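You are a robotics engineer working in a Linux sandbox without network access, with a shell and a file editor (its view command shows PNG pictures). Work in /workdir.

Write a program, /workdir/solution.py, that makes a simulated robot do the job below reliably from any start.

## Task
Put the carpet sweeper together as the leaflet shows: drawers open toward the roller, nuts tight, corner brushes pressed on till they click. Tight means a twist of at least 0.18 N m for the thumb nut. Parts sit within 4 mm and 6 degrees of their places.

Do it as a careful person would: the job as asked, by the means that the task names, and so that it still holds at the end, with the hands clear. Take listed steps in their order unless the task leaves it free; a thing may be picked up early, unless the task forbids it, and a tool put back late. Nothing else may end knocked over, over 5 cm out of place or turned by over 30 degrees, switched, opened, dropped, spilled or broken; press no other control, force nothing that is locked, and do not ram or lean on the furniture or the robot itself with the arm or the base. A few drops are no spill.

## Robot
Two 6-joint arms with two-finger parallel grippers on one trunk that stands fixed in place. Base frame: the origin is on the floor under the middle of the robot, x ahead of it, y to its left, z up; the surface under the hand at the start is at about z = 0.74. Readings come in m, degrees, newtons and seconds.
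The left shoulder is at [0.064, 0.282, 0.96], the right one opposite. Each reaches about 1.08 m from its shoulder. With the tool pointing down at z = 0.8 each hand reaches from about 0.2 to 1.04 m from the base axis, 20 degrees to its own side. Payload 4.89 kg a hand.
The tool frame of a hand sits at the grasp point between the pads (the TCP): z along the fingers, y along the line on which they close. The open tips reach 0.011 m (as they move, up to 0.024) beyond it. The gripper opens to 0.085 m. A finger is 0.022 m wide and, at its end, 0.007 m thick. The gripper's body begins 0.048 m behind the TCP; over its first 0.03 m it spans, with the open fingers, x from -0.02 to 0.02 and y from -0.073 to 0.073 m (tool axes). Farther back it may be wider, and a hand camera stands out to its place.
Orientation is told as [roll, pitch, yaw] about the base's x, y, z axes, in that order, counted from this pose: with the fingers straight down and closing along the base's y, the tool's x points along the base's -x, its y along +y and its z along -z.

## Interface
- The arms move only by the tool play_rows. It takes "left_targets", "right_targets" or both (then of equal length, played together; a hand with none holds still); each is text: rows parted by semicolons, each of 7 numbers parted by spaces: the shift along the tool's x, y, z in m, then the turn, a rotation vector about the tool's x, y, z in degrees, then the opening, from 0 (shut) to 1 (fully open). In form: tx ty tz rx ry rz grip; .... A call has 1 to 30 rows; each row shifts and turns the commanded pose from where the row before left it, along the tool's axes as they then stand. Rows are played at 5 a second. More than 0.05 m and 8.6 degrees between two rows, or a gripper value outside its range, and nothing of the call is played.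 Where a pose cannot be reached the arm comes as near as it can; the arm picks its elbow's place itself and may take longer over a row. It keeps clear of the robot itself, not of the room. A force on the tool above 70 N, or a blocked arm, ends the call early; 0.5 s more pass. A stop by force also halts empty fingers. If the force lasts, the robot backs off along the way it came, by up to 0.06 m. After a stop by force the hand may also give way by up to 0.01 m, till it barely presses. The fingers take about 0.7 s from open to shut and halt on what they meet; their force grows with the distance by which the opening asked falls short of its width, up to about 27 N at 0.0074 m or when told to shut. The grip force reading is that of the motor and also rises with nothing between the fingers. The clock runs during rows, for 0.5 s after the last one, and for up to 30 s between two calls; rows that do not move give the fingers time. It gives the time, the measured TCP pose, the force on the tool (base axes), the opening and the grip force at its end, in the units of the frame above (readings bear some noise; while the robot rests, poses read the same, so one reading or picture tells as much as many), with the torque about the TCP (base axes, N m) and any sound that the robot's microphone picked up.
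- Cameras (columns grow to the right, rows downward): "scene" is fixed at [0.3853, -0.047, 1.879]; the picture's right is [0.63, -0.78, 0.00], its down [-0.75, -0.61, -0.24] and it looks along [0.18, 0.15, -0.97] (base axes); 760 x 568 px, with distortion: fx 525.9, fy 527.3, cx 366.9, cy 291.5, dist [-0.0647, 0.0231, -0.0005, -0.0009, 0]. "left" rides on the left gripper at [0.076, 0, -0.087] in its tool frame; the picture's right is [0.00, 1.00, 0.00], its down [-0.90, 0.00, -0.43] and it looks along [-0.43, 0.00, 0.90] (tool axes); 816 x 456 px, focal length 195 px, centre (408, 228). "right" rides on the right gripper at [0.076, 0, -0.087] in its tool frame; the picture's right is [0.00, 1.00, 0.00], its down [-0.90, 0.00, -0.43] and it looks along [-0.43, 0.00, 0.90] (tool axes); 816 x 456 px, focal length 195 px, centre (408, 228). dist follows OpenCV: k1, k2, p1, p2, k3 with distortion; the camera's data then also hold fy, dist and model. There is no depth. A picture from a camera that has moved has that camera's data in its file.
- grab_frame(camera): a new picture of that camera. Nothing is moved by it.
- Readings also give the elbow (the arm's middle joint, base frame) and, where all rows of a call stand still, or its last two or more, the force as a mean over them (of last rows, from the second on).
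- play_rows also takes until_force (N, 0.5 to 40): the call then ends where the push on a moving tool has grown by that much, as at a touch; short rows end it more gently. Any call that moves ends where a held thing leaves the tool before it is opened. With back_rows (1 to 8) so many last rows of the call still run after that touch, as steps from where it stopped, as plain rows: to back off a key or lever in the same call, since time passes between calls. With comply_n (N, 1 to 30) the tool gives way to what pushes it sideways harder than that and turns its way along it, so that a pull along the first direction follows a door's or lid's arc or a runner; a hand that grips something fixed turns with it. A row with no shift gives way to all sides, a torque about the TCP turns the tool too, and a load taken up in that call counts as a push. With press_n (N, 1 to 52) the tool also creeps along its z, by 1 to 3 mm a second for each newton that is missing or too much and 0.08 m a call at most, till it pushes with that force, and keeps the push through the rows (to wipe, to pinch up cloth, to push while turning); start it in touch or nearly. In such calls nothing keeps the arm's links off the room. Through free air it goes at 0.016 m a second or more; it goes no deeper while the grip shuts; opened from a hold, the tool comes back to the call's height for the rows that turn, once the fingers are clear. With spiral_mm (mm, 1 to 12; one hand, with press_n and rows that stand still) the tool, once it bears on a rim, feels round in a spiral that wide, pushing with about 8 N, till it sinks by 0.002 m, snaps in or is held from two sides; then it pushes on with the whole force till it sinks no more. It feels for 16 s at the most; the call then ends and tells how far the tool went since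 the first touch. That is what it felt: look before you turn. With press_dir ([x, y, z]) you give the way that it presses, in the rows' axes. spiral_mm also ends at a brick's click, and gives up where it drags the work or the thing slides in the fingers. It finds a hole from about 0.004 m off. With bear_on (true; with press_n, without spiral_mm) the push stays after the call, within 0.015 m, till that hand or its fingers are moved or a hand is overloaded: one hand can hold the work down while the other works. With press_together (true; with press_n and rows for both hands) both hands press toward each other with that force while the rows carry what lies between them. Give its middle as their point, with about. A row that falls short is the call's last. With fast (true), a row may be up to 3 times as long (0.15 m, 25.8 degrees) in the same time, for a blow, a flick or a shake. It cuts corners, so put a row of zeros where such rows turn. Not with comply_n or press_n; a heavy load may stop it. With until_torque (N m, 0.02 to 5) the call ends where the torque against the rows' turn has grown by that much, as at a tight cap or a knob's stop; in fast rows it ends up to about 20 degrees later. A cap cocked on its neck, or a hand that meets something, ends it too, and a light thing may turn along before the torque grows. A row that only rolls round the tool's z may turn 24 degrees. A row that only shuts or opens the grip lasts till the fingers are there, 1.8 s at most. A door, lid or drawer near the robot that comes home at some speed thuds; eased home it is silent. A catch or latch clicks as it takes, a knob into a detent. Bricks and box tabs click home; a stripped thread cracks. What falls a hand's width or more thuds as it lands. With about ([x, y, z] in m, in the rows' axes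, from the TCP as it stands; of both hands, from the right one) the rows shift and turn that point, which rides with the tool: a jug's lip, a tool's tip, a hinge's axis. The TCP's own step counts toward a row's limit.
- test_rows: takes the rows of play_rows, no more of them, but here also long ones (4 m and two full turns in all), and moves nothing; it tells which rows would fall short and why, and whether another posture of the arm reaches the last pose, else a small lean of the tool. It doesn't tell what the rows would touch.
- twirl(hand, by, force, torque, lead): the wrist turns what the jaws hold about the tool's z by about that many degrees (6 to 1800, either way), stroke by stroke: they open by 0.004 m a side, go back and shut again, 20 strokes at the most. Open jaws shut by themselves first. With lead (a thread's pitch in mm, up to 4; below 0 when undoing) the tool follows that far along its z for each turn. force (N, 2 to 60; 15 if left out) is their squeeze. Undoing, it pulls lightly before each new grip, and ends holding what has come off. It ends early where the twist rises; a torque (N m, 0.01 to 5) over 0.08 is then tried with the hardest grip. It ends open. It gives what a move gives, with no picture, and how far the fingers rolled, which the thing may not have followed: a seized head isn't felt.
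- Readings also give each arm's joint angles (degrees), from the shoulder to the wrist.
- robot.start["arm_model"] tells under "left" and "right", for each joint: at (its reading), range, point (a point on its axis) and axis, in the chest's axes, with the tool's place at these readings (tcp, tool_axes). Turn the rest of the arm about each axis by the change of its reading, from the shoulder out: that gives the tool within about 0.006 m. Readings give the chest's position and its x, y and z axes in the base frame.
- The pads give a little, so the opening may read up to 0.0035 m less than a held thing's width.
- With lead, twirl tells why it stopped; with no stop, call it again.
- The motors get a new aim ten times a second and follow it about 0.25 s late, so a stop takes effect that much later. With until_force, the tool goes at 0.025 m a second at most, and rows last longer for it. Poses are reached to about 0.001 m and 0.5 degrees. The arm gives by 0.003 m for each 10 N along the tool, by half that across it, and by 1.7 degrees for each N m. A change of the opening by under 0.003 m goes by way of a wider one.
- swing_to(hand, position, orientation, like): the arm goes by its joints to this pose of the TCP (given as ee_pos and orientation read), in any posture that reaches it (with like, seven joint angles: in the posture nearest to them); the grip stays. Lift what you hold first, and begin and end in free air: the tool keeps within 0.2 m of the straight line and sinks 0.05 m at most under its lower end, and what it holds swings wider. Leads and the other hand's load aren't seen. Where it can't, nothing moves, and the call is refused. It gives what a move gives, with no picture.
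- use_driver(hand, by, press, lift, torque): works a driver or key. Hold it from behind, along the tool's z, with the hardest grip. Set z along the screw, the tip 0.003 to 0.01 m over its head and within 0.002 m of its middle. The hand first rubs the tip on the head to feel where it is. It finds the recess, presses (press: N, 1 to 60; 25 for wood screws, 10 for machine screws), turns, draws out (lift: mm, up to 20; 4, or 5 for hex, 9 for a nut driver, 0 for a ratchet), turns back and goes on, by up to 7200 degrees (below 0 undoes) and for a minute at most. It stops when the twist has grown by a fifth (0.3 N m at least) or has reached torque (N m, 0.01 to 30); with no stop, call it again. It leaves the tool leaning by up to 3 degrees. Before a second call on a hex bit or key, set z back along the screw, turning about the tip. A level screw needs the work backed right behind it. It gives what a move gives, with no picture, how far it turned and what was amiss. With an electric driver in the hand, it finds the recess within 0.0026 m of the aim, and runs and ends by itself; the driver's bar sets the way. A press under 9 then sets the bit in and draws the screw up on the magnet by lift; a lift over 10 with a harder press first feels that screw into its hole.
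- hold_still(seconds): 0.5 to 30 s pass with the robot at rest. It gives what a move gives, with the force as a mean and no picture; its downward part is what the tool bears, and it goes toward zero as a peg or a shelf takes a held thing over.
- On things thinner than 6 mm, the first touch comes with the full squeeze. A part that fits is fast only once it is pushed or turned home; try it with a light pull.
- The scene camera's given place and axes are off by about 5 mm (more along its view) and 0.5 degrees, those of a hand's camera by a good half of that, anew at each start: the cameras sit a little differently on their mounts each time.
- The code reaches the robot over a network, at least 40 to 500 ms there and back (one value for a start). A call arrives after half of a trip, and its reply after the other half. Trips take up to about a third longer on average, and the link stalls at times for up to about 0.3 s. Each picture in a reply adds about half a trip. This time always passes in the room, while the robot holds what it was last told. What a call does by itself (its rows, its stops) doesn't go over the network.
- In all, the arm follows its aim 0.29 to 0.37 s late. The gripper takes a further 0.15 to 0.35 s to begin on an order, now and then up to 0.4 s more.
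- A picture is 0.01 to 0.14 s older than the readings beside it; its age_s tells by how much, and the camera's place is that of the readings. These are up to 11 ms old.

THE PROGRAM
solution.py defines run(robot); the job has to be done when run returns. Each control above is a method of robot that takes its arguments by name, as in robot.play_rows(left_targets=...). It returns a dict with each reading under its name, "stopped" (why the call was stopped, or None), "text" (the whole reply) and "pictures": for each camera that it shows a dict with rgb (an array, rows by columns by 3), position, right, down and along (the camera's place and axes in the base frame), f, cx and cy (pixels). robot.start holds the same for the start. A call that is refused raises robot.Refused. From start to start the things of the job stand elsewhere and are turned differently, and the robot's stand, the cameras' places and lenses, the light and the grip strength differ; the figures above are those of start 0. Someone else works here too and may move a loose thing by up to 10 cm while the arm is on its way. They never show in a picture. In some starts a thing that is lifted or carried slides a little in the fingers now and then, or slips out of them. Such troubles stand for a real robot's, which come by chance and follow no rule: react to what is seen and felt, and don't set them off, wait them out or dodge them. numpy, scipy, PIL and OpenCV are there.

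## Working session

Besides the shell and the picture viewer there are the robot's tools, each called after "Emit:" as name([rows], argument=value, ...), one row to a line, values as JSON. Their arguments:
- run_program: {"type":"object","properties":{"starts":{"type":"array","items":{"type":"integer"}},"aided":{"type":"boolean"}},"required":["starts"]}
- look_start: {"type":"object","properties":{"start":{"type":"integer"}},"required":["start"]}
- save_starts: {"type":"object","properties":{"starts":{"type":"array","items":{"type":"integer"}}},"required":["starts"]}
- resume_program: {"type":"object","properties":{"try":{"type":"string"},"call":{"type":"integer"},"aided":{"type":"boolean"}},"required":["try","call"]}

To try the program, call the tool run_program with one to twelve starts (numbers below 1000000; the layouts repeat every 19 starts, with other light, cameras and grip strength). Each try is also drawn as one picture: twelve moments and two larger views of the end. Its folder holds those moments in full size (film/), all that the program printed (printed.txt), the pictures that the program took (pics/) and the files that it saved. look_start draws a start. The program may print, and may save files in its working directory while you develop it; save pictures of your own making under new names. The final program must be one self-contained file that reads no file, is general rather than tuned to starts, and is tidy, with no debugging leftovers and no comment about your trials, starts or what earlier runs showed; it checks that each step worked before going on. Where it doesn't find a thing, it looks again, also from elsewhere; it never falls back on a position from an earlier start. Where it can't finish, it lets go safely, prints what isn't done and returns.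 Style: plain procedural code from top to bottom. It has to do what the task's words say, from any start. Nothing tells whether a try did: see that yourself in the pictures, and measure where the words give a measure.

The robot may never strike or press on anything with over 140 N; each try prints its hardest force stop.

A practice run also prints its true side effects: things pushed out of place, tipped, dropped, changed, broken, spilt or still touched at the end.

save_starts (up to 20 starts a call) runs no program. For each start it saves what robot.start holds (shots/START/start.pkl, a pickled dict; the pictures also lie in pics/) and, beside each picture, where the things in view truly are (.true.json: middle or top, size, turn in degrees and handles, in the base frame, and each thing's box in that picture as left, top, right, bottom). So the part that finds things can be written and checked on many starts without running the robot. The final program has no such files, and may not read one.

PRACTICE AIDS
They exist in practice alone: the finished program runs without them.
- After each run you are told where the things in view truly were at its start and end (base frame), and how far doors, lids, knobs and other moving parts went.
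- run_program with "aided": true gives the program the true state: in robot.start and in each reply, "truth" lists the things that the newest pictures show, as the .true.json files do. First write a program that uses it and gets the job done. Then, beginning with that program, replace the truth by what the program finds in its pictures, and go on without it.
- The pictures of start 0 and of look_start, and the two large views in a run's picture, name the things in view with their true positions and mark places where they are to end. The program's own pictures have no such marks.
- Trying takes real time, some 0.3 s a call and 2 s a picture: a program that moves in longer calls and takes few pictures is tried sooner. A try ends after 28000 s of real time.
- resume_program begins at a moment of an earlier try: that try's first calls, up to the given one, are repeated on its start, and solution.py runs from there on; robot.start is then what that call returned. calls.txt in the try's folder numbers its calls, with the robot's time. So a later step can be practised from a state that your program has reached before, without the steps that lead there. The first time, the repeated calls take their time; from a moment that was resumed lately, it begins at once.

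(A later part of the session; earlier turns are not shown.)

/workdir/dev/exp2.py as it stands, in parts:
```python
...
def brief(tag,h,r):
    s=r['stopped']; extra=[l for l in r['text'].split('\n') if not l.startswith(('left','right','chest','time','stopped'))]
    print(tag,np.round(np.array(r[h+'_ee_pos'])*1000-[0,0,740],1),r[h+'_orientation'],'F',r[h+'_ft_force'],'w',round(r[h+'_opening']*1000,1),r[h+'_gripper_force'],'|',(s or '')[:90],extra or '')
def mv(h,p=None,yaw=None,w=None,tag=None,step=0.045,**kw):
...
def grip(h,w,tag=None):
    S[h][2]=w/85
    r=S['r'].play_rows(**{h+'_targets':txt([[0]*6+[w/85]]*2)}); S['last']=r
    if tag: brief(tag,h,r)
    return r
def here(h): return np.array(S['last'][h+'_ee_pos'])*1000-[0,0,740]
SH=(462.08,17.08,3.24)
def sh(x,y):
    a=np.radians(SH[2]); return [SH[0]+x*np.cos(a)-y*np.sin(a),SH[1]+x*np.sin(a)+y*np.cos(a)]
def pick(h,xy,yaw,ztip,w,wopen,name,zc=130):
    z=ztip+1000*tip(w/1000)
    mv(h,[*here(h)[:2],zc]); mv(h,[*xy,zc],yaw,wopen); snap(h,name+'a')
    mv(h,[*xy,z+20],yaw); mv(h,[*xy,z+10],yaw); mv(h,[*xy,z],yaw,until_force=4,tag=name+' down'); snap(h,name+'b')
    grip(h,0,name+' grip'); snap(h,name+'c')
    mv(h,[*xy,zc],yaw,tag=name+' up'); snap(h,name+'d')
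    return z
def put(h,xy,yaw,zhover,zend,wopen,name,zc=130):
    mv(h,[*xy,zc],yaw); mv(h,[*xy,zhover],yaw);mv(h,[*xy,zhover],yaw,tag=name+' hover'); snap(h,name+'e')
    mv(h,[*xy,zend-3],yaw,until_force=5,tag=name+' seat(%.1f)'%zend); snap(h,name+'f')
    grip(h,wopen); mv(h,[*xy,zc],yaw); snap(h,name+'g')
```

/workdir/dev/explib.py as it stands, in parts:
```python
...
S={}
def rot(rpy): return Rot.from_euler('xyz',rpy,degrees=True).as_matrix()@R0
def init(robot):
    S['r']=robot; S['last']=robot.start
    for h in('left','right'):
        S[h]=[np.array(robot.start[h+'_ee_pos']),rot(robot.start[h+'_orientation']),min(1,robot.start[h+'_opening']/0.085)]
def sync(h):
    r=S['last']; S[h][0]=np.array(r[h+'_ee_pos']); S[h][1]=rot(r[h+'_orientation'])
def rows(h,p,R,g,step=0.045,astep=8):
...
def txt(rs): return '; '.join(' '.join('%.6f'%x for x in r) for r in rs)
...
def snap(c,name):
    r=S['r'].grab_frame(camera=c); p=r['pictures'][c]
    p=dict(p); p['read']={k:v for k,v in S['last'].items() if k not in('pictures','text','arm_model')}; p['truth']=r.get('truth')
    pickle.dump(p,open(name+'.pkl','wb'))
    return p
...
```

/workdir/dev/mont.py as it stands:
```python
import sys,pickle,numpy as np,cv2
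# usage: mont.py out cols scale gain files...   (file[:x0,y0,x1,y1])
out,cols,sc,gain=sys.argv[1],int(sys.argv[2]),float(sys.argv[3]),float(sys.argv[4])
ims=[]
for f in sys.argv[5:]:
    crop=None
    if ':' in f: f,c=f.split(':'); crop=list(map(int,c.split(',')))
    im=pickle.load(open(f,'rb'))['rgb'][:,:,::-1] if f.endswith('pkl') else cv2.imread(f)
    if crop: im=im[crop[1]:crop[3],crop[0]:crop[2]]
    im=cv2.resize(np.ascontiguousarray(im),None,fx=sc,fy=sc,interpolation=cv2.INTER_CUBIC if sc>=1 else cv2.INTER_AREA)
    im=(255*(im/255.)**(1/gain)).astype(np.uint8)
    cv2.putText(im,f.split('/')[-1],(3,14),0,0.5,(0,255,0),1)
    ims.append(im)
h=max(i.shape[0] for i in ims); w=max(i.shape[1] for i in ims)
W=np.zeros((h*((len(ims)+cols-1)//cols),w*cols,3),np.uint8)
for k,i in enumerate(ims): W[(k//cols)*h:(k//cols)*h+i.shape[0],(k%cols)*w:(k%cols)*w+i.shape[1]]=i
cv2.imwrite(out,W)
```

View /workdir/v/a.png

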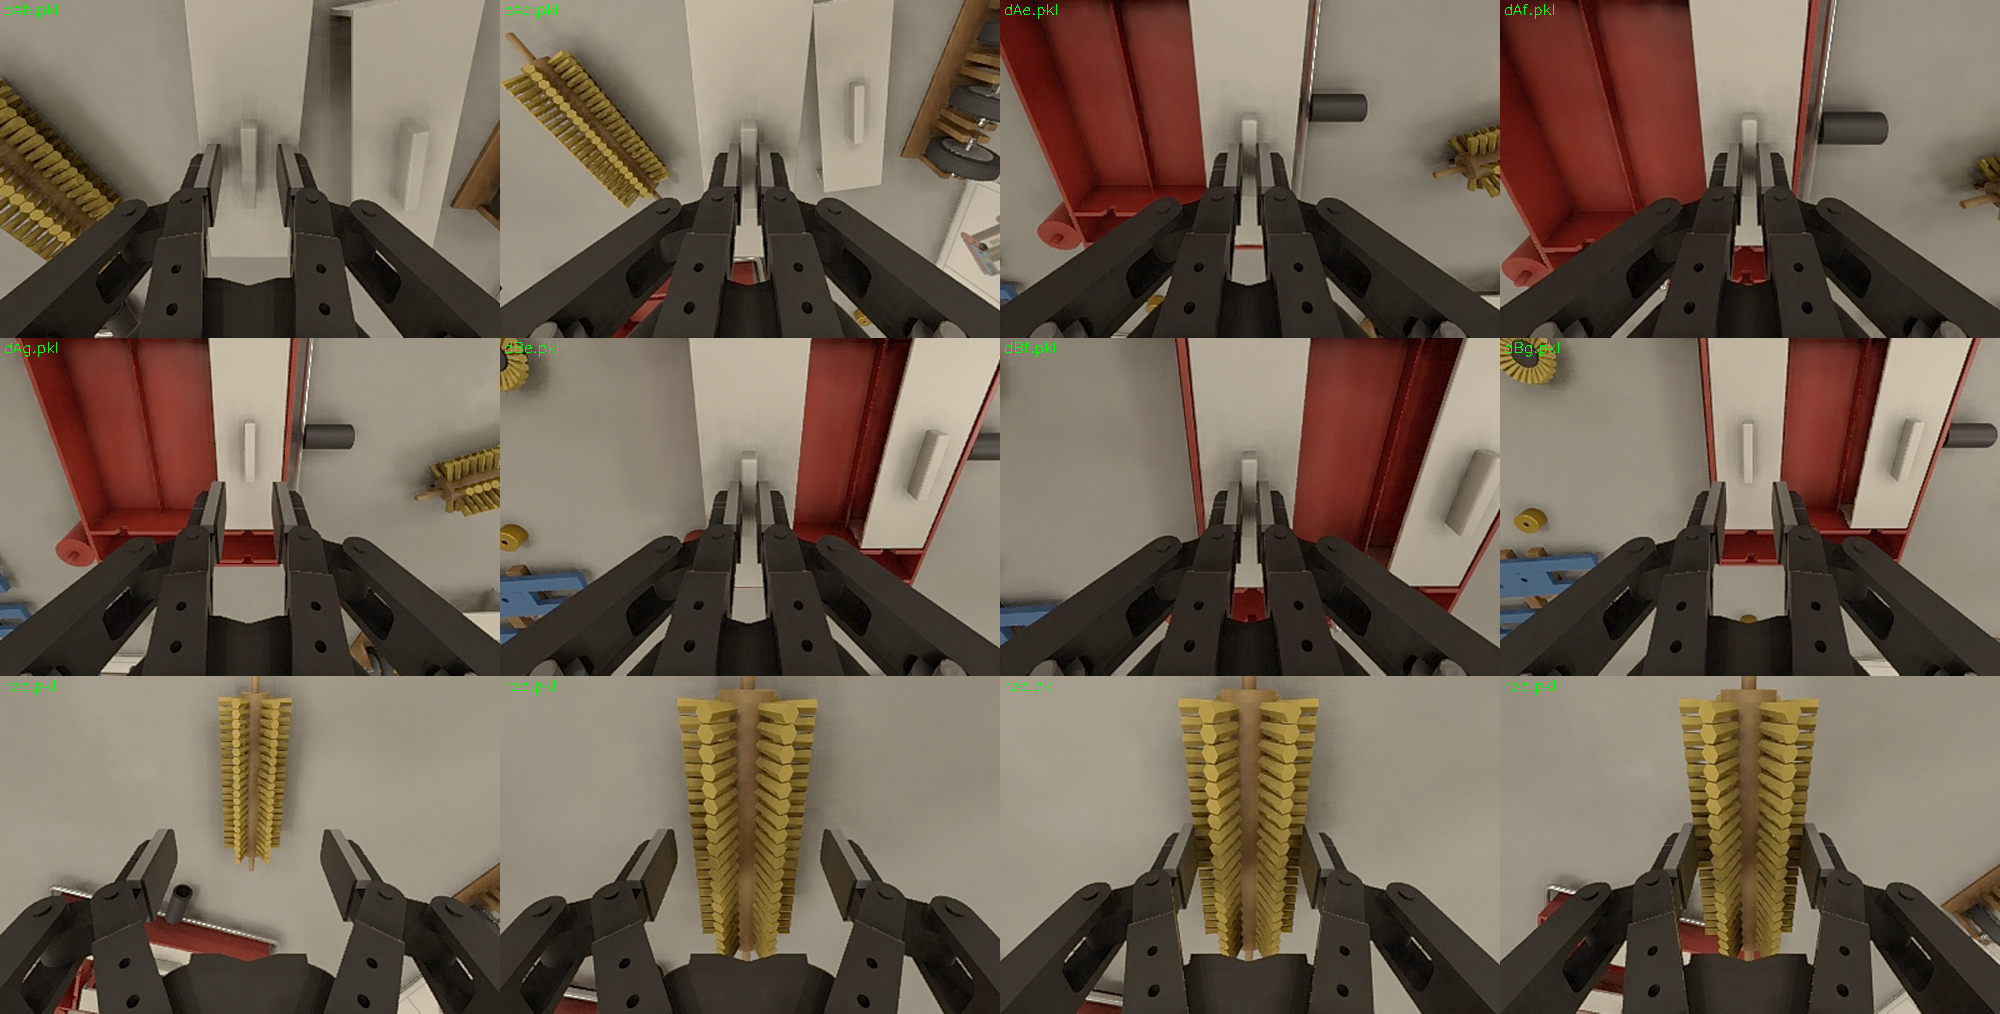

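```bash
cd /workdir
cat dev/explib.py dev/exp2.py > solution.py; cat >> solution.py <<'EOF'
def run(robot):
    init(robot); h='left'
    mv('right',[550,-450,300],0)
    sync('right')
    for p,y in (([.55,.3,1.0],0),([.55,-.45,1.04],170),([1.2,-.45,.8],0),([.6,-.4,.9],20)):
        t=robot.test_rows(right_targets=txt(rows('right',np.array(p),rot([0,0,y]),1))); print({k:v for k,v in t.items()})
    z=pick(h,[605,348],-95,36,7.5,30,'dA')
    xy=sh(0,61.5); mv(h,[*xy,130],3.24); mv(h,[*xy,z+45],3.24); mv(h,[*xy,z+16],3.24,tag='in')
    for dz in (13,11,9,7,5,3,2): mv(h,[*xy,z+dz],3.24); S['last']=robot.hold_still(seconds=.5); brief('dz%d'%dz,h,S['last'])
    mv(h,[*xy,z+16],3.24);mv(h,[*xy,z],3.24,until_force=5,tag='uf5')
    mv(h,[*xy,z+16],3.24);mv(h,[*xy,z],3.24,until_force=10,tag='uf10')
    grip(h,25); mv(h,[*xy,130])
    mv(h,[690,339,130],0)
    z=pick(h,[690.25,338.8],95.16,36,7.5,30,'dB'); put(h,sh(0,-61.5),3.24,z+45,z+3,25,'dB')
    mv(h,[469,330,130],-66,45); mv(h,[469,330,85],-66); mv(h,[469,330,22.3+31],-66,until_force=3,tag='ro down'); snap(h,'rob')
    grip(h,0,'ro grip'); snap(h,'roc')
    mv(h,[469,330,130],-66,tag='ro up'); snap(h,'rod')
EOF
```

```text
(no output)
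```

Emit:
run_program(starts=[0])

```text
start 0: the program ran to its end; ended at 101 s after 68 calls; force stops 0; side effects: cs roller is still touched; picture: runs/006_start0/film.png
truly, at the start (base frame, m): sweeper shell middle [0.462, 0.027, 0.768], turned 3.0 degrees; brush roller middle [0.469, 0.33, 0.765], turned 24.0 degrees; sweeper wheel middle [0.82, 0.437, 0.774], turned 170.0 degrees; sweeper wheel middle [0.811, 0.386, 0.774], turned 170.0 degrees; sweeper wheel middle [0.802, 0.335, 0.774], turned 170.0 degrees; sweeper wheel middle [0.794, 0.284, 0.774], turned 170.0 degrees; dust drawer middle [0.605, 0.348, 0.764], turned -95.0 degrees; axle plate middle [0.663, -0.305, 0.753], turned 8.0 degrees; dust drawer middle [0.69, 0.339, 0.764], turned -85.0 degrees; axle plate middle [0.752, -0.292, 0.753], turned 8.0 degrees; thumb nut middle [0.58, -0.279, 0.746], turned 26.0 degrees; corner brush middle [0.407, -0.22, 0.751], turned 135.0 degrees; thumb nut middle [0.752, -0.029, 0.746], turned 139.0 degrees; corner brush middle [0.443, -0.345, 0.751], turned 31.0 degrees; plate rest middle [0.707, -0.299, 0.745], turned -82.0 degrees; wheel cradle middle [0.806, 0.361, 0.759], turned -100.0 degrees
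truly, at the end (base frame, m): sweeper shell middle [0.462, 0.027, 0.768], turned 3.0 degrees; brush roller middle [0.471, 0.327, 0.84], turned 2.0 degrees; sweeper wheel middle [0.82, 0.437, 0.774], turned 170.0 degrees; sweeper wheel middle [0.811, 0.386, 0.774], turned 170.0 degrees; sweeper wheel middle [0.802, 0.335, 0.774], turned 170.0 degrees; sweeper wheel middle [0.794, 0.284, 0.774], turned 170.0 degrees; dust drawer middle [0.591, 0.396, 0.764], turned -95.0 degrees; axle plate middle [0.663, -0.305, 0.753], turned 8.0 degrees; dust drawer middle [0.465, -0.044, 0.767], turned -177.0 degrees; axle plate middle [0.752, -0.292, 0.753], turned 8.0 degrees; thumb nut middle [0.58, -0.279, 0.746], turned 26.0 degrees; corner brush middle [0.407, -0.22, 0.751], turned 135.0 degrees; thumb nut middle [0.752, -0.029, 0.746], turned 139.0 degrees; corner brush middle [0.443, -0.345, 0.751], turned 31.0 degrees; blue plug middle [0.52, -0.467, 0.746], turned 0.0 degrees; white plug middle [0.567, -0.439, 0.745], turned 0.0 degrees
other posture of the arm reaches the last pose)', 'right hand would fall short': 'row 21, 22 (row 21: joint 6 at its end (1 is at the shoulder); short by 0.001 m and 6.0 degrees; another posture of the arm reaches the last pose)', 'pictures': {}}
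{'stopped': None, 'text': 'right hand would fall short: row 11, 12, 13, 14, 15, 16 (row 11: joint 3 at its end (1 is at the shoulder); short by 0.029 m and 0.0 degrees; no clear posture reaches the last pose from here)', 'right hand would fall short': 'row 11, 12, 13, 14, 15, 16 (row 11: joint 3 at its end (1 is at the shoulder); short by 0.029 m and 0.0 degrees; no clear posture reaches the last pose from here)', 'pictures': {}}
{'stopped': None, 'text': 'every row is in reach', 'every row is in reach': '', 'pictures': {}}
dA down [605.9 348.2  59.9] [-0.1, 0.0, -95.2] F [0.0, -0.4, -0.1] w 30.1 0.1 |  
dA grip [605.8 348.2  59.9] [-0.1, 0.0, -95.3] F [0.2, -0.4, 0.4] w 0.0 20.7 |  
dA up [605.  347.1 129.7] [0.1, 0.0, -94.8] F [-0.4, 0.3, 0.0] w 0.0 20.3 |  
in [459.3  77.1  75.5] [0.0, 0.0, 3.5] F [0.5, -0.3, 0.1] w 0.0 20.3 |  
dz13 [458.5  79.5  73.2] [0.0, 0.0, 3.0] F [-0.1, 0.2, -0.2] w 0.0 21.2 |  
dz11 [458.4  78.5  70.4] [0.0, 0.0, 3.5] F [-0.3, 0.2, 0.6] w 0.0 20.4 |  
dz9 [458.3  78.5  69.5] [0.0, 0.0, 3.0] F [0.0, -0.2, -0.2] w 0.0 20.7 |  
dz7 [459.4  78.5  66.9] [0.0, 0.0, 3.5] F [0.9, 0.0, 0.6] w 0.0 21.0 |  
dz5 [458.5  78.4  65.6] [0.0, 0.0, 3.0] F [1.1, 0.3, 0.4] w 0.0 20.2 |  
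dz3 [458.4  78.7  62.8] [0.0, 0.0, 3.5] F [-0.1, -0.1, 0.1] w 0.0 20.5 |  
dz2 [458.3  78.8  61.7] [0.0, 0.0, 3.0] F [-0.7, -0.6, -0.2] w 0.0 20.3 |  
uf5 [459.7  78.5  61. ] [0.0, 0.0, 2.9] F [-0.2, 0.1, 0.3] w 0.0 20.7 |  
uf10 [458.7  79.   59.2] [0.0, 0.1, 2.9] F [-0.2, -0.3, -0.2] w 0.0 20.4 |  
dB down [689.2 338.3  59.4] [-0.2, 0.2, 95.3] F [-0.5, 0.4, 0.4] w 30.0 0.0 |  
dB grip [689.3 338.3  59.9] [-0.3, 0.2, 95.3] F [0.0, -0.1, 2.5] w 8.0 27.4 |  
dB up [690.6 339.4 129.5] [0.2, -0.2, 94.7] F [0.5, 0.0, 0.1] w 8.0 26.7 |  
dB hover [465.5 -44.2 105. ] [0.2, 0.1, 2.9] F [-1.1, 0.2, 0.0] w 8.0 26.8 |  
dB seat(63.1) [464.9 -43.5  63. ] [-0.2, 0.0, 3.3] F [0.8, 0.6, 1.5] w 8.0 27.1 | stopped in row 1 (left hand): the force on the tool changed by as much as was asked; the c 
ro down [468.7 330.5  52.9] [-0.3, 0.2, -66.1] F [-0.5, 0.1, -0.2] w 44.6 0.0 |  
ro grip [468.7 330.5  53.1] [-0.3, 0.2, -66.1] F [0.6, 1.0, -0.1] w 31.6 26.9 |  
ro up [470.4 327.3 128. ] [0.2, -0.1, -65.5] F [-0.7, 0.6, -0.7] w 31.6 26.0 |
```

```bash
cd /workdir; head -4 runs/006_start0/printed.txt | cut -c1-900
```

```text
{'stopped': None, 'text': 'right hand would fall short: row 16, 17 (row 16: the arm would meet the other arm; short by 0.037 m and 0.0 degrees; no clear posture reaches the last pose from here; it does with the tool turned by [30.0, 0.0, 0.0] degrees about the base axes)', 'right hand would fall short': 'row 16, 17 (row 16: the arm would meet the other arm; short by 0.037 m and 0.0 degrees; no clear posture reaches the last pose from here; it does with the tool turned by [30.0, 0.0, 0.0] degrees about the base axes)', 'pictures': {}}
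{'stopped': None, 'text': 'right hand would fall short: row 21, 22 (row 21: joint 6 at its end (1 is at the shoulder); short by 0.001 m and 6.0 degrees; another posture of the arm reaches the last pose)', 'right hand would fall short': 'row 21, 22 (row 21: joint 6 at its end (1 is at the shoulder); short by 0.001 m and 6.0 degrees; another posture of the arm reaches the last pose)', 'pictures': {}}
{'stopped': None, 'text': 'right hand would fall short: row 11, 12, 13, 14, 15, 16 (row 11: joint 3 at its end (1 is at the shoulder); short by 0.029 m and 0.0 degrees; no clear posture reaches the last pose from here)', 'right hand would fall short': 'row 11, 12, 13, 14, 15, 16 (row 11: joint 3 at its end (1 is at the shoulder); short by 0.029 m and 0.0 degrees; no clear posture reaches the last pose from here)', 'pictures': {}}
{'stopped': None, 'text': 'every row is in reach', 'every row is in reach': '', 'pictures': {}}
```

```bash
cd /workdir; R=runs/006_start0; C=208,100,608,370; python3 dev/mont.py v/a.png 3 1.25 1.5 $R/{dAa,dAb,dBf,rob,roc,rod}.pkl:$C; head -12 $R/calls.txt
```

```text
1 2.2 s play_rows
2 2.6 s test_rows
3 3.1 s test_rows
4 3.6 s test_rows
5 4.0 s test_rows
6 5.9 s play_rows
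7 9.5 s play_rows
8 9.9 s grab_frame
9 11.6 s play_rows
10 12.9 s play_rows
11 14.4 s play_rows
12 14.8 s grab_frame
```

View /workdir/v/a.png

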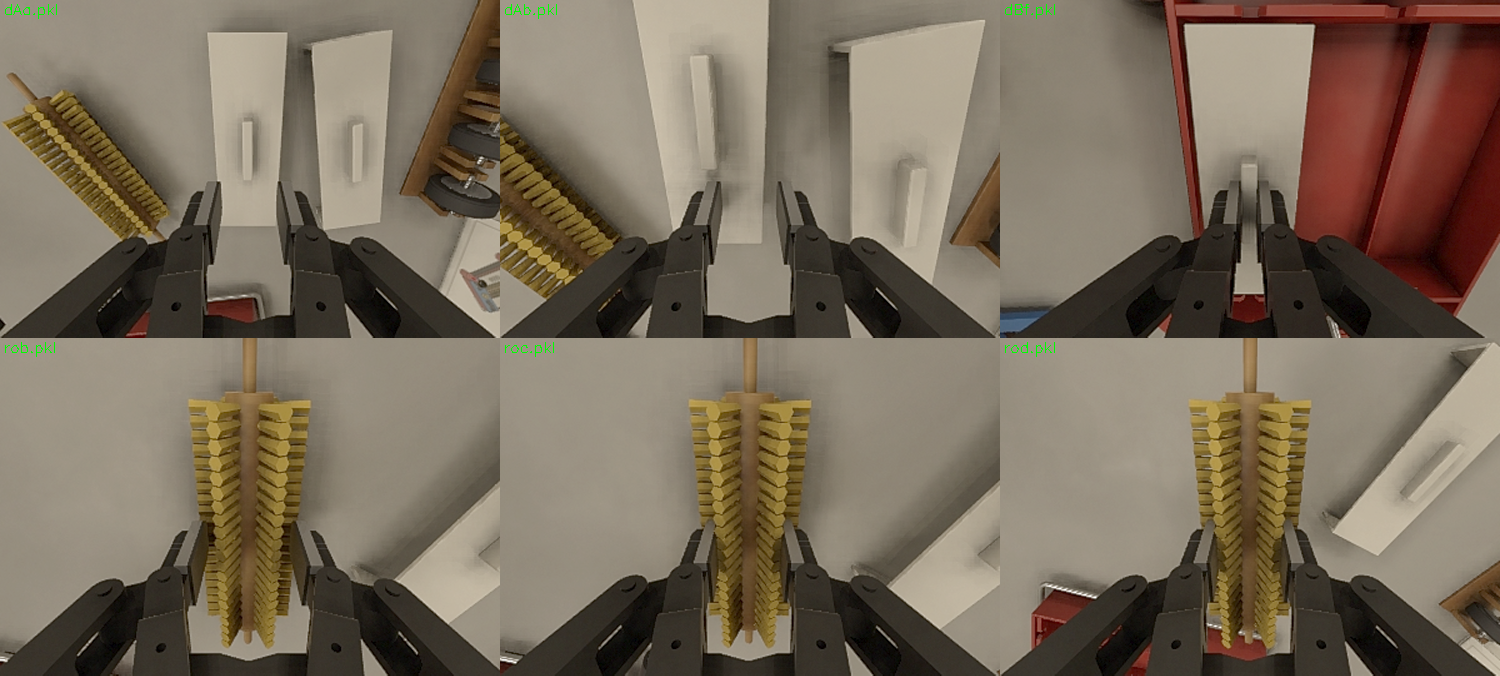

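```bash
cd /workdir
cat dev/explib.py dev/exp2.py > solution.py; cat >> solution.py <<'EOF'
def run(robot):
    init(robot); h='left'; S[h][2]=0
    z=53.1
    put(h,sh(0,0),3.24,z+30,z+8.5,42,'ro')
    z=pick(h,[591,396],-95,36,8,30,'dA'); put(h,sh(0,61.5),3.24,z+45,z+3,25,'dA')
    a=np.radians(80.29)
    for k,(x,y) in enumerate(((107,60),(107,-60),(-107,60),(-107,-60))):
        xy=[793.94+52*k*np.cos(a),283.68+52*k*np.sin(a)]
        z=pick(h,xy,-9.71,42,16,32,'w%d'%k,zc=135); put(h,sh(x,y),93.24,z+15,z+.4,26,'w%d'%k,zc=135)
    mv(h,[550,450,250],0)
    h='right'
    a=np.radians(98.2)
    for k,x in enumerate((-107,107)):
        c=np.array([662.6+90*k*np.sin(a),-304.8-90*k*np.cos(a)]); off=45
        xy=c+off*np.array([np.cos(a),np.sin(a)])
        z=pick(h,xy,-81.8,10.5,58,72,'p%d'%k,zc=120); put(h,sh(x,off),-86.76,z+55,z+28,66,'p%d'%k,zc=120)
EOF
```

```text
(no output)
```

Emit:
resume_program(try="006_start0", call=67)

```text
start 0: the program ran to its end; ended at 320 s after 150 calls; force stops 0; side effects: none; picture: runs/007_start0/film.png
truly, at the start (base frame, m): sweeper shell middle [0.462, 0.027, 0.768], turned 3.0 degrees; brush roller middle [0.469, 0.33, 0.765], turned 24.0 degrees; sweeper wheel middle [0.82, 0.437, 0.774], turned 170.0 degrees; sweeper wheel middle [0.811, 0.386, 0.774], turned 170.0 degrees; sweeper wheel middle [0.802, 0.335, 0.774], turned 170.0 degrees; sweeper wheel middle [0.794, 0.284, 0.774], turned 170.0 degrees; dust drawer middle [0.605, 0.348, 0.764], turned -95.0 degrees; axle plate middle [0.663, -0.305, 0.753], turned 8.0 degrees; dust drawer middle [0.69, 0.339, 0.764], turned -85.0 degrees; axle plate middle [0.752, -0.292, 0.753], turned 8.0 degrees; thumb nut middle [0.58, -0.279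, 0.746], turned 26.0 degrees; corner brush middle [0.407, -0.22, 0.751], turned 135.0 degrees; thumb nut middle [0.752, -0.029, 0.746], turned 139.0 degrees; corner brush middle [0.443, -0.345, 0.751], turned 31.0 degrees; plate rest middle [0.707, -0.299, 0.745], turned -82.0 degrees; wheel cradle middle [0.806, 0.361, 0.759], turned -100.0 degrees
truly, at the end (base frame, m): sweeper shell middle [0.462, 0.027, 0.768], turned 3.0 degrees; brush roller middle [0.462, 0.016, 0.774], turned 93.0 degrees; sweeper wheel middle [0.359, -0.049, 0.774], turned -87.0 degrees; sweeper wheel middle [0.352, 0.071, 0.774], turned -87.0 degrees; sweeper wheel middle [0.572, -0.037, 0.774], turned -87.0 degrees; sweeper wheel middle [0.566, 0.082, 0.774], turned -87.0 degrees; dust drawer middle [0.459, 0.078, 0.767], turned 3.0 degrees; axle plate middle [0.356, 0.01, 0.782], turned 3.0 degrees; dust drawer middle [0.465, -0.044, 0.767], turned -177.0 degrees; axle plate middle [0.568, 0.022, 0.782], turned 4.0 degrees; thumb nut middle [0.58, -0.279, 0.746], turned 26.0 degrees; corner brush middle [0.407, -0.22, 0.751], turned 135.0 degrees; thumb nut middle [0.752, -0.029, 0.746], turned 139.0 degrees; corner brush middle [0.443, -0.345, 0.751], turned 31.0 degrees; sweeper leaflet middle [0.934, 0.03, 0.873], turned -90.0 degrees; wheel cradle middle [0.806, 0.36, 0.759], turned -100.0 degrees
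 0.1, -9.8] F [-0.5, 0.5, -0.1] w 31.7 0.0 |  
w1 grip [803.4 334.7  65.3] [0.3, -0.2, -9.8] F [0.8, -1.2, 0.0] w 15.8 27.0 |  
w1 up [802.4 335.  134.8] [-0.1, 0.2, -9.7] F [-0.9, -0.5, -0.1] w 15.8 26.5 |  
w1 hover [572.1 -36.1  80.7] [0.0, 0.1, 93.2] F [0.0, -1.1, -0.3] w 15.8 26.4 |  
w1 seat(66.5) [572.5 -36.5  65.1] [0.0, -0.4, 93.2] F [0.7, 0.8, 1.4] w 15.8 27.1 | stopped in row 1 (left hand): the force on the tool changed by as much as was asked; the c 
w2 down [810.9 386.4  66.1] [-0.1, -0.2, -9.7] F [-0.2, -0.2, 0.0] w 31.7 0.0 |  
w2 grip [810.8 386.4  66. ] [-0.1, -0.2, -9.7] F [0.3, 0.5, -0.1] w 16.2 27.3 |  
w2 up [810.1 384.3 134.2] [0.2, 0.3, -9.7] F [-0.3, 0.0, 0.2] w 16.2 27.0 |  
w2 hover [351.7  69.9  81.1] [0.1, -0.4, 93.6] F [0.5, 1.0, 0.7] w 16.2 26.5 |  
w2 seat(66.5) [352.2  71.1  66. ] [-0.1, 0.0, 93.1] F [-0.4, -0.9, 0.7] w 16.2 26.4 | stopped in row 1 (left hand): the force on the tool changed by as much as was asked; the c 
w3 down [819.6 437.3  66. ] [-0.1, 0.4, -9.9] F [0.6, -0.8, -0.6] w 32.1 0.1 |  
w3 grip [819.6 437.4  66.2] [-0.1, 0.4, -9.9] F [-0.3, 0.5, 0.1] w 15.9 26.9 |  
w3 up [820.3 437.8 136.4] [0.3, 0.1, -9.4] F [0.1, -0.3, -0.8] w 15.9 26.9 |  
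w3 hover [358.2 -48.6  80.6] [-0.1, -0.3, 93.3] F [0.3, -0.8, -1.0] w 15.9 26.8 |  
w3 seat(66.5) [358.9 -49.2  66.4] [0.0, -0.2, 93.3] F [0.3, 0.0, 0.9] w 15.9 26.4 | stopped in row 1 (left hand): the force on the tool changed by as much as was asked; the c 
p0 down [ 656.3 -259.5   29. ] [-0.1, 0.2, -82.0] F [0.4, 0.0, 0.1] w 72.7 0.0 |  
p0 grip [ 656.3 -259.5   29.3] [-0.1, 0.2, -81.9] F [0.0, 0.1, -0.2] w 57.9 26.9 |  
p0 up [ 655.4 -259.9  122. ] [-0.1, 0.0, -81.9] F [0.9, -0.6, -0.2] w 57.9 26.8 |  
p0 hover [353.3  56.   85.4] [-0.1, 0.2, -86.7] F [-0.6, -0.4, -1.3] w 57.9 26.6 |  
p0 seat(57.8) [353.4  56.4  58.2] [0.1, -0.1, -86.7] F [0.3, 0.2, 1.3] w 57.9 26.7 | stopped in row 1 (right hand): the force on the tool changed by as much as was asked; the  
p1 down [ 744.9 -247.2   30.6] [-0.1, -0.3, -81.6] F [-0.7, 0.8, 0.0] w 72.1 0.0 |  
p1 grip [ 744.8 -247.2   30.6] [-0.2, -0.3, -81.6] F [-0.3, -0.7, 0.0] w 58.0 26.7 |  
p1 up [ 747.1 -247.5  119.7] [0.2, 0.4, -82.1] F [-0.5, -0.5, 0.1] w 58.0 26.6 |  
p1 hover [566.5  68.1  85.3] [0.3, 0.1, -86.8] F [0.3, -0.2, -0.7] w 58.0 26.2 |  
p1 seat(57.8) [565.   68.   59.6] [0.3, -0.1, -86.8] F [-0.3, -0.5, 0.3] w 58.0 26.3 | stopped in row 1 (right hand): the force on the tool changed by as much as was asked; the
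```

```bash
cd /workdir; tail -3 runs/007_start0/calls.txt; grep "^ro \|^dA " runs/007_start0/printed.txt | cut -c1-130
cat dev/explib.py dev/exp2.py > solution.py; cat >> solution.py <<'EOF'
def call(h,tag,f,**kw):
    r=getattr(S['r'],f)(**kw); S['last']=r; brief(tag,h,r); print('    T',r[h+'_ft_torque'],r['time'],[k for k in r if not k.startswith(('left_','right_','chest'))]); return r
def run(robot):
    init(robot); h='right'
    z=pick(h,[579.3,-278.5],0,2,25.5,45,'n0',zc=120)
    xy=sh(-107,0)
    mv(h,[*xy,120],0); mv(h,[*xy,z+62],0); mv(h,[*xy,z+62],0,tag='hover'); snap(h,'n0e')
    mv(h,[*xy,z+45],0,until_force=4,tag='touch (base %.1f)'%z); snap(h,'n0f')
    call(h,'spiral','play_rows',right_targets='0 0 0 0 0 0 0; 0 0 0 0 0 0 0',press_n=6,spiral_mm=2); snap(h,'n0g')
    for k in range(4):
        call(h,'twirl','twirl',hand=h,by=720,lead=1.0,torque=0.25); snap(h,'n0t%d'%k)
EOF
```

```text
215 317.9 s play_rows
216 319.5 s play_rows
217 319.9 s grab_frame
ro hover [461.4  16.6  83.2] [-0.4, -0.2, 2.9] F [0.1, 0.6, -0.2] w 31.9 26.7 |  
ro seat(61.6) [461.6  16.4  61.6] [0.3, -0.2, 3.4] F [0.3, 0.4, 0.8] w 31.9 27.3 | stopped in row 1 (left hand): the force on the 
dA down [590.6 395.2  60.3] [0.1, 0.2, -95.0] F [-0.2, -0.5, 0.1] w 30.7 0.0 |  
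dA grip [590.6 395.4  60.4] [0.2, 0.2, -95.0] F [0.1, -0.9, 0.6] w 8.0 27.0 |  
dA up [590.6 395.1 128.3] [-0.3, -0.2, -95.0] F [0.3, 0.2, 0.0] w 8.0 26.6 |  
dA hover [458.1  79.4 104.9] [0.0, 0.0, 3.6] F [-0.6, -1.2, -0.5] w 8.0 26.7 |  
dA seat(63.1) [460.2  78.2  63.2] [0.0, 0.0, 3.0] F [0.4, 1.2, 1.5] w 8.0 26.4 | stopped in row 1 (left hand): the force on the to
```

Emit:
resume_program(try="007_start0", call=216)

```text
start 0: the program ran to its end; ended at 531 s after 27 calls; force stops 0; side effects: none; picture: runs/008_start0/film.png
truly, at the start (base frame, m): sweeper shell middle [0.462, 0.027, 0.768], turned 3.0 degrees; brush roller middle [0.469, 0.33, 0.765], turned 24.0 degrees; sweeper wheel middle [0.82, 0.437, 0.774], turned 170.0 degrees; sweeper wheel middle [0.811, 0.386, 0.774], turned 170.0 degrees; sweeper wheel middle [0.802, 0.335, 0.774], turned 170.0 degrees; sweeper wheel middle [0.794, 0.284, 0.774], turned 170.0 degrees; dust drawer middle [0.605, 0.348, 0.764], turned -95.0 degrees; axle plate middle [0.663, -0.305, 0.753], turned 8.0 degrees; dust drawer middle [0.69, 0.339, 0.764], turned -85.0 degrees; axle plate middle [0.752, -0.292, 0.753], turned 8.0 degrees; thumb nut middle [0.58, -0.279, 0.746], turned 26.0 degrees; corner brush middle [0.407, -0.22, 0.751], turned 135.0 degrees; thumb nut middle [0.752, -0.029, 0.746], turned 139.0 degrees; corner brush middle [0.443, -0.345, 0.751], turned 31.0 degrees; plate rest middle [0.707, -0.299, 0.745], turned -82.0 degrees; wheel cradle middle [0.806, 0.361, 0.759], turned -100.0 degrees
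truly, at the end (base frame, m): sweeper shell middle [0.461, 0.027, 0.768], turned 3.0 degrees; brush roller middle [0.462, 0.016, 0.774], turned 93.0 degrees; sweeper wheel middle [0.358, -0.049, 0.774], turned -87.0 degrees; sweeper wheel middle [0.35, 0.071, 0.774], turned -87.0 degrees; sweeper wheel middle [0.572, -0.037, 0.774], turned -87.0 degrees; sweeper wheel middle [0.564, 0.083, 0.774], turned -87.0 degrees; dust drawer middle [0.459, 0.079, 0.767], turned 3.0 degrees; axle plate middle [0.355, 0.01, 0.782], turned 3.0 degrees; dust drawer middle [0.464, -0.044, 0.767], turned -177.0 degrees; axle plate middle [0.567, 0.022, 0.783], turned 4.0 degrees; thumb nut middle [0.354, 0.011, 0.792], turned -57.0 degrees; corner brush middle [0.407, -0.22, 0.751], turned 135.0 degrees; thumb nut middle [0.752, -0.029, 0.746], turned 139.0 degrees; corner brush middle [0.443, -0.345, 0.751], turned 31.0 degrees; wheel cradle middle [0.806, 0.36, 0.759], turned -100.0 degrees; keeper bar middle [0.65, 0.707, 0.748], turned -90.0 degrees
n0 down [ 579.3 -278.3   25.3] [0.3, 0.2, -0.3] F [-0.5, -0.5, -0.1] w 45.5 0.0 |  
n0 grip [ 579.3 -278.3   25.6] [0.3, 0.2, -0.3] F [-0.2, 0.2, 0.1] w 24.0 27.0 |  
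n0 up [ 578.5 -278.7  121.2] [-0.1, -0.3, -0.3] F [-0.5, 0.5, -0.2] w 24.0 26.9 |  
hover [355.4  10.3  88.5] [0.2, -0.1, -0.3] F [-0.4, -0.3, -0.1] w 24.0 26.7 |  
touch (base 25.8) [355.7  11.   80.4] [0.2, 0.0, 0.2] F [-0.4, -0.6, -0.2] w 24.0 26.9 | stopped in row 1 (right hand): the force on the tool changed by as much as was asked; the  
spiral [354.7   9.6  77.4] [0.6, -0.3, 0.2] F [-0.4, -1.0, 0.4] w 24.0 26.8 | stopped in row 2 (right hand): it sank and bears again, or is held from two sides; the com ['the right tool went since the first touch: [-0.0008, -0.0012, 0.0001]']
    T [-0.04, -0.01, -0.03] 347.8 ['stopped', 'text', 'time', "right joints allow a turn about the tool's z of", 'the right tool went since the first touch', 'stopped in row 2 (right hand)', 'pictures']
twirl [354.7  10.1  76.4] [1.1, -0.4, 0.4] F [-0.4, 0.2, -0.6] w 37.2 0.0 |  ['fingers rolled: 720.0', 'strokes: 6']
    T [0.0, -0.02, 0.01] 401.9 ['stopped', 'text', 'time', 'fingers rolled', 'strokes', 'pictures']
twirl [354.6   9.9  75.2] [1.7, -0.6, 0.4] F [0.2, -0.3, -0.3] w 37.2 0.1 |  ['fingers rolled: 720.0', 'strokes: 6']
    T [0.0, -0.01, 0.01] 456.8 ['stopped', 'text', 'time', 'fingers rolled', 'strokes', 'pictures']
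twirl [353.9  10.1  74.2] [2.0, -0.4, 0.8] F [0.0, 0.6, 0.1] w 37.2 0.1 |  ['fingers rolled: 720.0', 'strokes: 6']
    T [-0.01, 0.0, 0.02] 513.6 ['stopped', 'text', 'time', 'fingers rolled', 'strokes', 'pictures']
twirl [354.   10.1  74.1] [0.7, 1.9, -82.0] F [0.1, 0.6, -0.5] w 37.5 0.0 | the twist at the wrist rose to the torque asked for ['fingers rolled: 61.0', 'strokes: 3']
    T [0.01, -0.01, -0.01] 529.8 ['stopped', 'text', 'time', 'fingers rolled', 'strokes', 'pictures']
```

```bash
cd /workdir; tail -3 runs/008_start0/calls.txt
cat >> dev/exp2.py <<'EOF'
def call(h,tag,f,**kw):
    r=getattr(S['r'],f)(**kw); S['last']=r; brief(tag,h,r); print('    T',r[h+'_ft_torque'],r['time']); return r
EOF
cat dev/explib.py dev/exp2.py > solution.py; cat >> solution.py <<'EOF'
def run(robot):
    global SH
    init(robot); h='right'; SH=(461.4,17.1,3.24)
    p=here(h); mv(h,p,0); grip(h,0,'regrip')
    for k in range(3): call(h,'tight','play_rows',right_targets=txt([[0,0,0,0,0,1,0]]*10),until_torque=0.2+0.05*k)
    grip(h,40); mv(h,[*p[:2],120]); mv(h,[*p[:2],120],0); snap(h,'n0z')
    z=pick(h,[442.6,-345],0,12,46,64,'c0',zc=120)
    xy=sh(115,-112)
    mv(h,[*xy,120],93.24); mv(h,[*xy,z+54],93.24); mv(h,[*xy,z+54],93.24,tag='hover'); snap(h,'c0e')
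    mv(h,[*xy,z+35],93.24,until_force=4,tag='touch (base %.1f)'%z); snap(h,'c0f')
    call(h,'spiral','play_rows',right_targets='0 0 0 0 0 0 0; 0 0 0 0 0 0 0',press_n=8,spiral_mm=2); snap(h,'c0g')
    for f in (10,15,20,25,30): 
        p=here(h); mv(h,[p[0],p[1],z+28],until_force=f,tag='push%d'%f); snap(h,'c0p%d'%f)
EOF
```

```text
241 514.0 s grab_frame
242 529.8 s twirl
243 530.2 s grab_frame
```

Emit:
resume_program(try="008_start0", call=242)

```text
start 0: the program ran to its end; ended at 589 s after 38 calls; force stops 0; side effects: cs shell is still touched; cs brush1 is still touched; picture: runs/009_start0/film.png
truly, at the start (base frame, m): sweeper shell middle [0.462, 0.027, 0.768], turned 3.0 degrees; brush roller middle [0.469, 0.33, 0.765], turned 24.0 degrees; sweeper wheel middle [0.82, 0.437, 0.774], turned 170.0 degrees; sweeper wheel middle [0.811, 0.386, 0.774], turned 170.0 degrees; sweeper wheel middle [0.802, 0.335, 0.774], turned 170.0 degrees; sweeper wheel middle [0.794, 0.284, 0.774], turned 170.0 degrees; dust drawer middle [0.605, 0.348, 0.764], turned -95.0 degrees; axle plate middle [0.663, -0.305, 0.753], turned 8.0 degrees; dust drawer middle [0.69, 0.339, 0.764], turned -85.0 degrees; axle plate middle [0.752, -0.292, 0.753], turned 8.0 degrees; thumb nut middle [0.58, -0.279, 0.746], turned 26.0 degrees; corner brush middle [0.407, -0.22, 0.751], turned 135.0 degrees; thumb nut middle [0.752, -0.029, 0.746], turned 139.0 degrees; corner brush middle [0.443, -0.345, 0.751], turned 31.0 degrees; plate rest middle [0.707, -0.299, 0.745], turned -82.0 degrees; wheel cradle middle [0.806, 0.361, 0.759], turned -100.0 degrees
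truly, at the end (base frame, m): sweeper shell middle [0.461, 0.027, 0.768], turned 3.0 degrees; brush roller middle [0.462, 0.016, 0.774], turned 93.0 degrees; sweeper wheel middle [0.358, -0.049, 0.774], turned -87.0 degrees; sweeper wheel middle [0.35, 0.07, 0.774], turned -87.0 degrees; sweeper wheel middle [0.572, -0.037, 0.774], turned -87.0 degrees; sweeper wheel middle [0.564, 0.083, 0.774], turned -87.0 degrees; dust drawer middle [0.458, 0.078, 0.767], turned 3.0 degrees; axle plate middle [0.355, 0.009, 0.782], turned 4.0 degrees; dust drawer middle [0.464, -0.044, 0.767], turned -177.0 degrees; axle plate middle [0.567, 0.023, 0.782], turned 4.0 degrees; thumb nut middle [0.354, 0.01, 0.792], turned -59.0 degrees; corner brush middle [0.407, -0.22, 0.751], turned 135.0 degrees; thumb nut middle [0.752, -0.029, 0.746], turned 139.0 degrees; corner brush middle [0.585, -0.088, 0.792], turned 136.0 degrees; plate rest middle [0.707, -0.299, 0.745], turned -82.0 degrees; white plug middle [0.567, -0.439, 0.745], turned 0.0 degrees
regrip [353.4  10.1  73.6] [-0.2, -0.3, 0.0] F [1.0, 1.0, 0.0] w 25.5 26.9 |  
tight [353.4  10.1  73.6] [-0.1, -0.3, -0.4] F [0.1, 0.0, -0.1] w 25.5 27.2 | stopped in row 3 (right hand): the torque grew by the amount asked; the commanded pose is  
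    T [-0.04, -0.01, -0.02] 535.1
tight [353.4  10.1  73.6] [-0.1, -0.3, -0.7] F [-0.1, 0.5, -0.1] w 25.5 27.3 | stopped in row 3 (right hand): the torque grew by the amount asked; the commanded pose is  
    T [-0.01, 0.01, 0.01] 536.5
tight [353.5  10.1  73.6] [-0.1, -0.3, -0.7] F [0.0, 0.2, 0.7] w 25.5 26.8 | stopped in row 3 (right hand): the torque grew by the amount asked; the commanded pose is  
    T [0.02, 0.02, -0.01] 538.1
c0 down [ 442.1 -344.8   32.7] [0.2, -0.3, -0.3] F [0.4, -0.5, -0.6] w 64.5 0.1 |  
c0 grip [ 442.1 -344.9   32.9] [0.2, -0.3, -0.3] F [0.2, 0.3, -0.3] w 45.6 26.4 |  
c0 up [ 443.7 -341.6  120.8] [-0.2, 0.1, 0.0] F [0.1, -0.1, -0.2] w 45.6 26.8 |  
hover [582.6 -89.4  87.3] [0.0, 0.1, 93.1] F [0.6, 0.9, 0.7] w 43.9 22.8 |  
touch (base 33.5) [582.8 -89.   80.1] [-0.1, 0.0, 93.1] F [0.5, 0.5, 0.9] w 43.9 23.1 | stopped in row 1 (right hand): the force on the tool changed by as much as was asked; the  
spiral [585.1 -88.9  71.3] [-0.6, -0.7, 93.0] F [-0.6, 0.1, 1.7] w 43.6 23.2 | stopped in row 2 (right hand): it sank and bears again, or is held from two sides; the com ['the right tool went since the first touch: [0.0022, 0.0005, -0.0084]']
    T [0.02, -0.04, -0.02] 576.0
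push10 [585.1 -88.6  71.2] [-0.6, -0.8, 93.0] F [-0.3, 0.5, 1.4] w 43.6 22.7 | stopped in row 1 (right hand): the force on the tool changed by as much as was asked; the  
push15 [584.9 -88.1  71.2] [-0.6, -0.8, 93.0] F [-0.7, 0.8, 3.0] w 43.6 22.5 | stopped in row 1 (right hand): the force on the tool changed by as much as was asked; the  
push20 [585.1 -87.9  70.7] [-0.6, -0.8, 93.0] F [-0.2, 0.3, 2.0] w 42.9 22.1 | stopped in row 1 (right hand): the force on the tool changed by as much as was asked; the  
push25 [585.1 -87.9  70.1] [-1.0, -0.9, 93.0] F [-2.4, -0.3, 19.3] w 42.9 21.9 |  
push30 [586.4 -87.7  61.9] [-1.0, -1.2, 92.9] F [0.1, 2.0, 19.5] w 41.8 24.9 |
```

```bash
cd /workdir; R=runs/009_start0; C=308,180,508,340; python3 dev/mont.py v/a.png 4 2.5 1.6 $R/{c0b,c0c,c0d,c0e,c0f,c0g,c0p20,c0p30}.pkl:$C; tail -14 $R/calls.txt | tr '\n' ';'
```

```text
267 567.8 s play_rows;268 568.2 s grab_frame;269 576.0 s play_rows;270 576.5 s grab_frame;271 578.2 s play_rows;272 578.6 s grab_frame;273 580.4 s play_rows;274 580.8 s grab_frame;275 582.7 s play_rows;276 583.2 s grab_frame;277 584.9 s play_rows;278 585.4 s grab_frame;279 587.9 s play_rows;280 588.3 s grab_frame;
```

View /workdir/v/a.png

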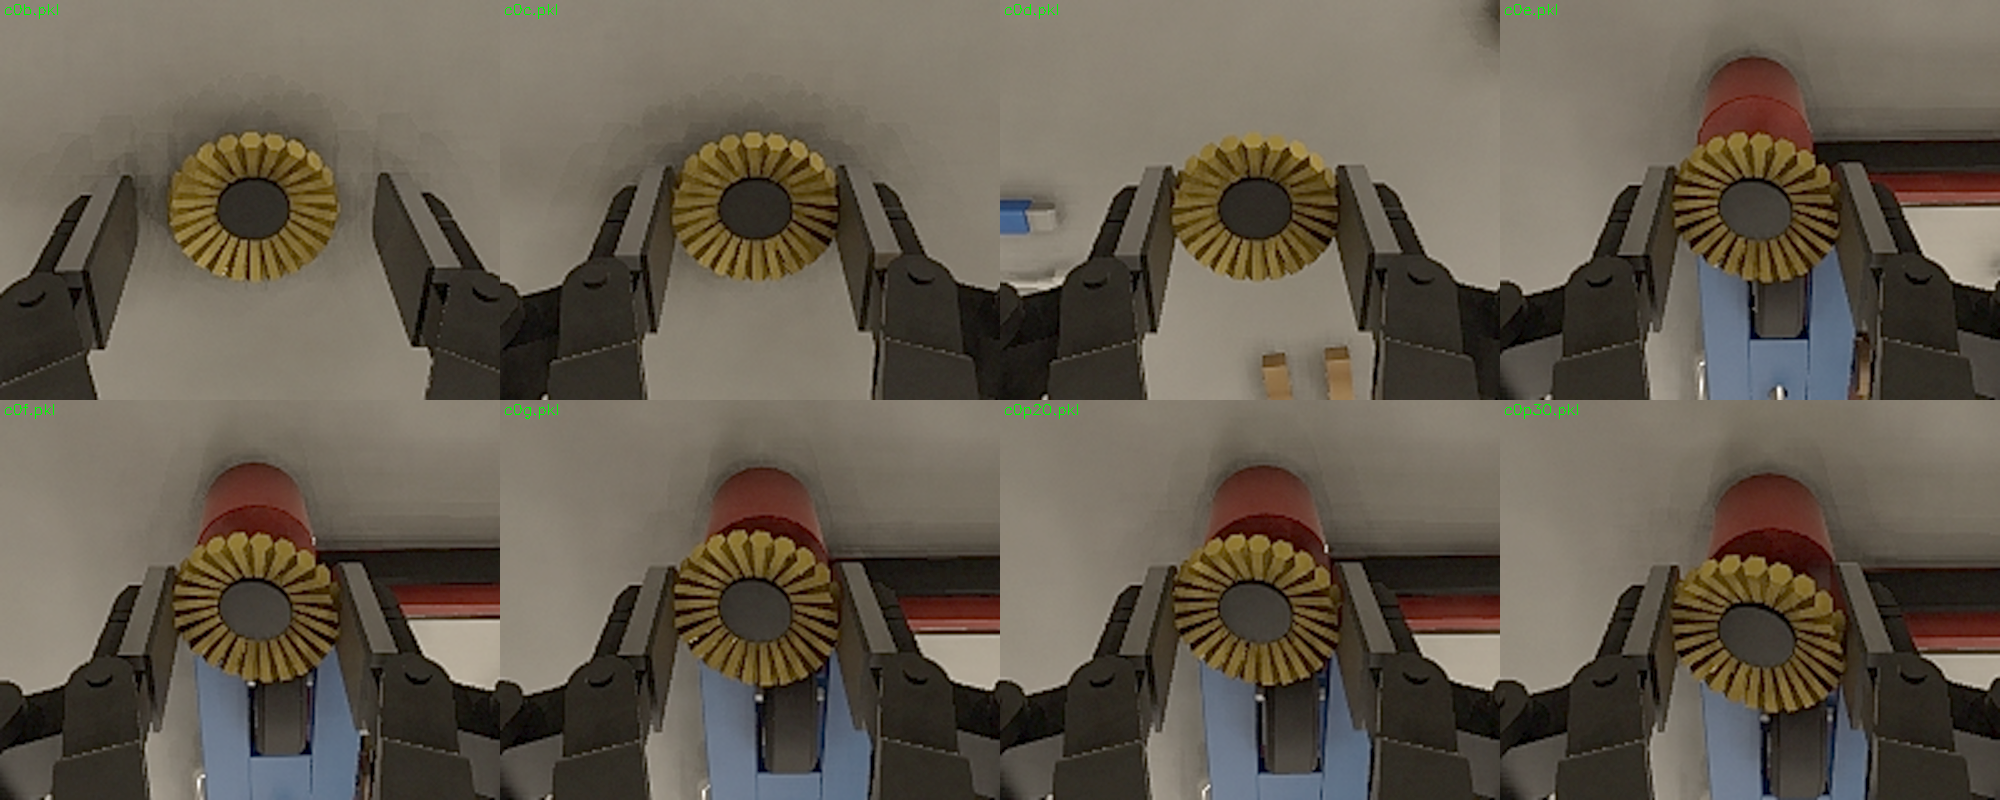

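```bash
cd /workdir; cat dev/explib.py dev/exp2.py > solution.py; cat >> solution.py <<'EOF'
def run(robot):
    init(robot); h='right'
    mv('left',[550,500,300],0)
    for name,xy,tgt,wg,zt in (('c0',[442.6,-345],(115,-112),0,12),('c1',[407,-220],(-115,-112),42,9)):
        z=zt+21.7
        mv(h,[*xy,120],0,64); mv(h,[*xy,z+25],0); snap(h,name+'a'); mv(h,[*xy,z],0,until_force=4); grip(h,wg,'grip')
        mv(h,[*xy,60],0,tag='up')
        for k in range(3): S['last']=robot.hold_still(seconds=4); print('hold',S['last'][h+'_opening'],S['last'][h+'_gripper_force'])
        xy=sh(*tgt)
        mv(h,[*xy,110],93.24,tag='over'); mv(h,[*xy,z+54],93.24); mv(h,[*xy,z+54],93.24,tag='hover'); snap(h,name+'e')
        mv(h,[*xy,z+35],93.24,until_force=4,tag='touch (base %.1f)'%z); snap(h,name+'f')
        grip(h,60); mv(h,[*xy,110]); snap(h,name+'g'); grip(h,0)
        mv(h,[*xy,24+68]); mv(h,[*xy,24+50],until_force=3,tag='top')
        for f in (8,14,20,28,38): mv(h,[*xy,24+42],until_force=f,tag='push%d'%f)
        mv(h,[*xy,120]); grip(h,64); snap(h,name+'h')
EOF
```

```text
(no output)
```

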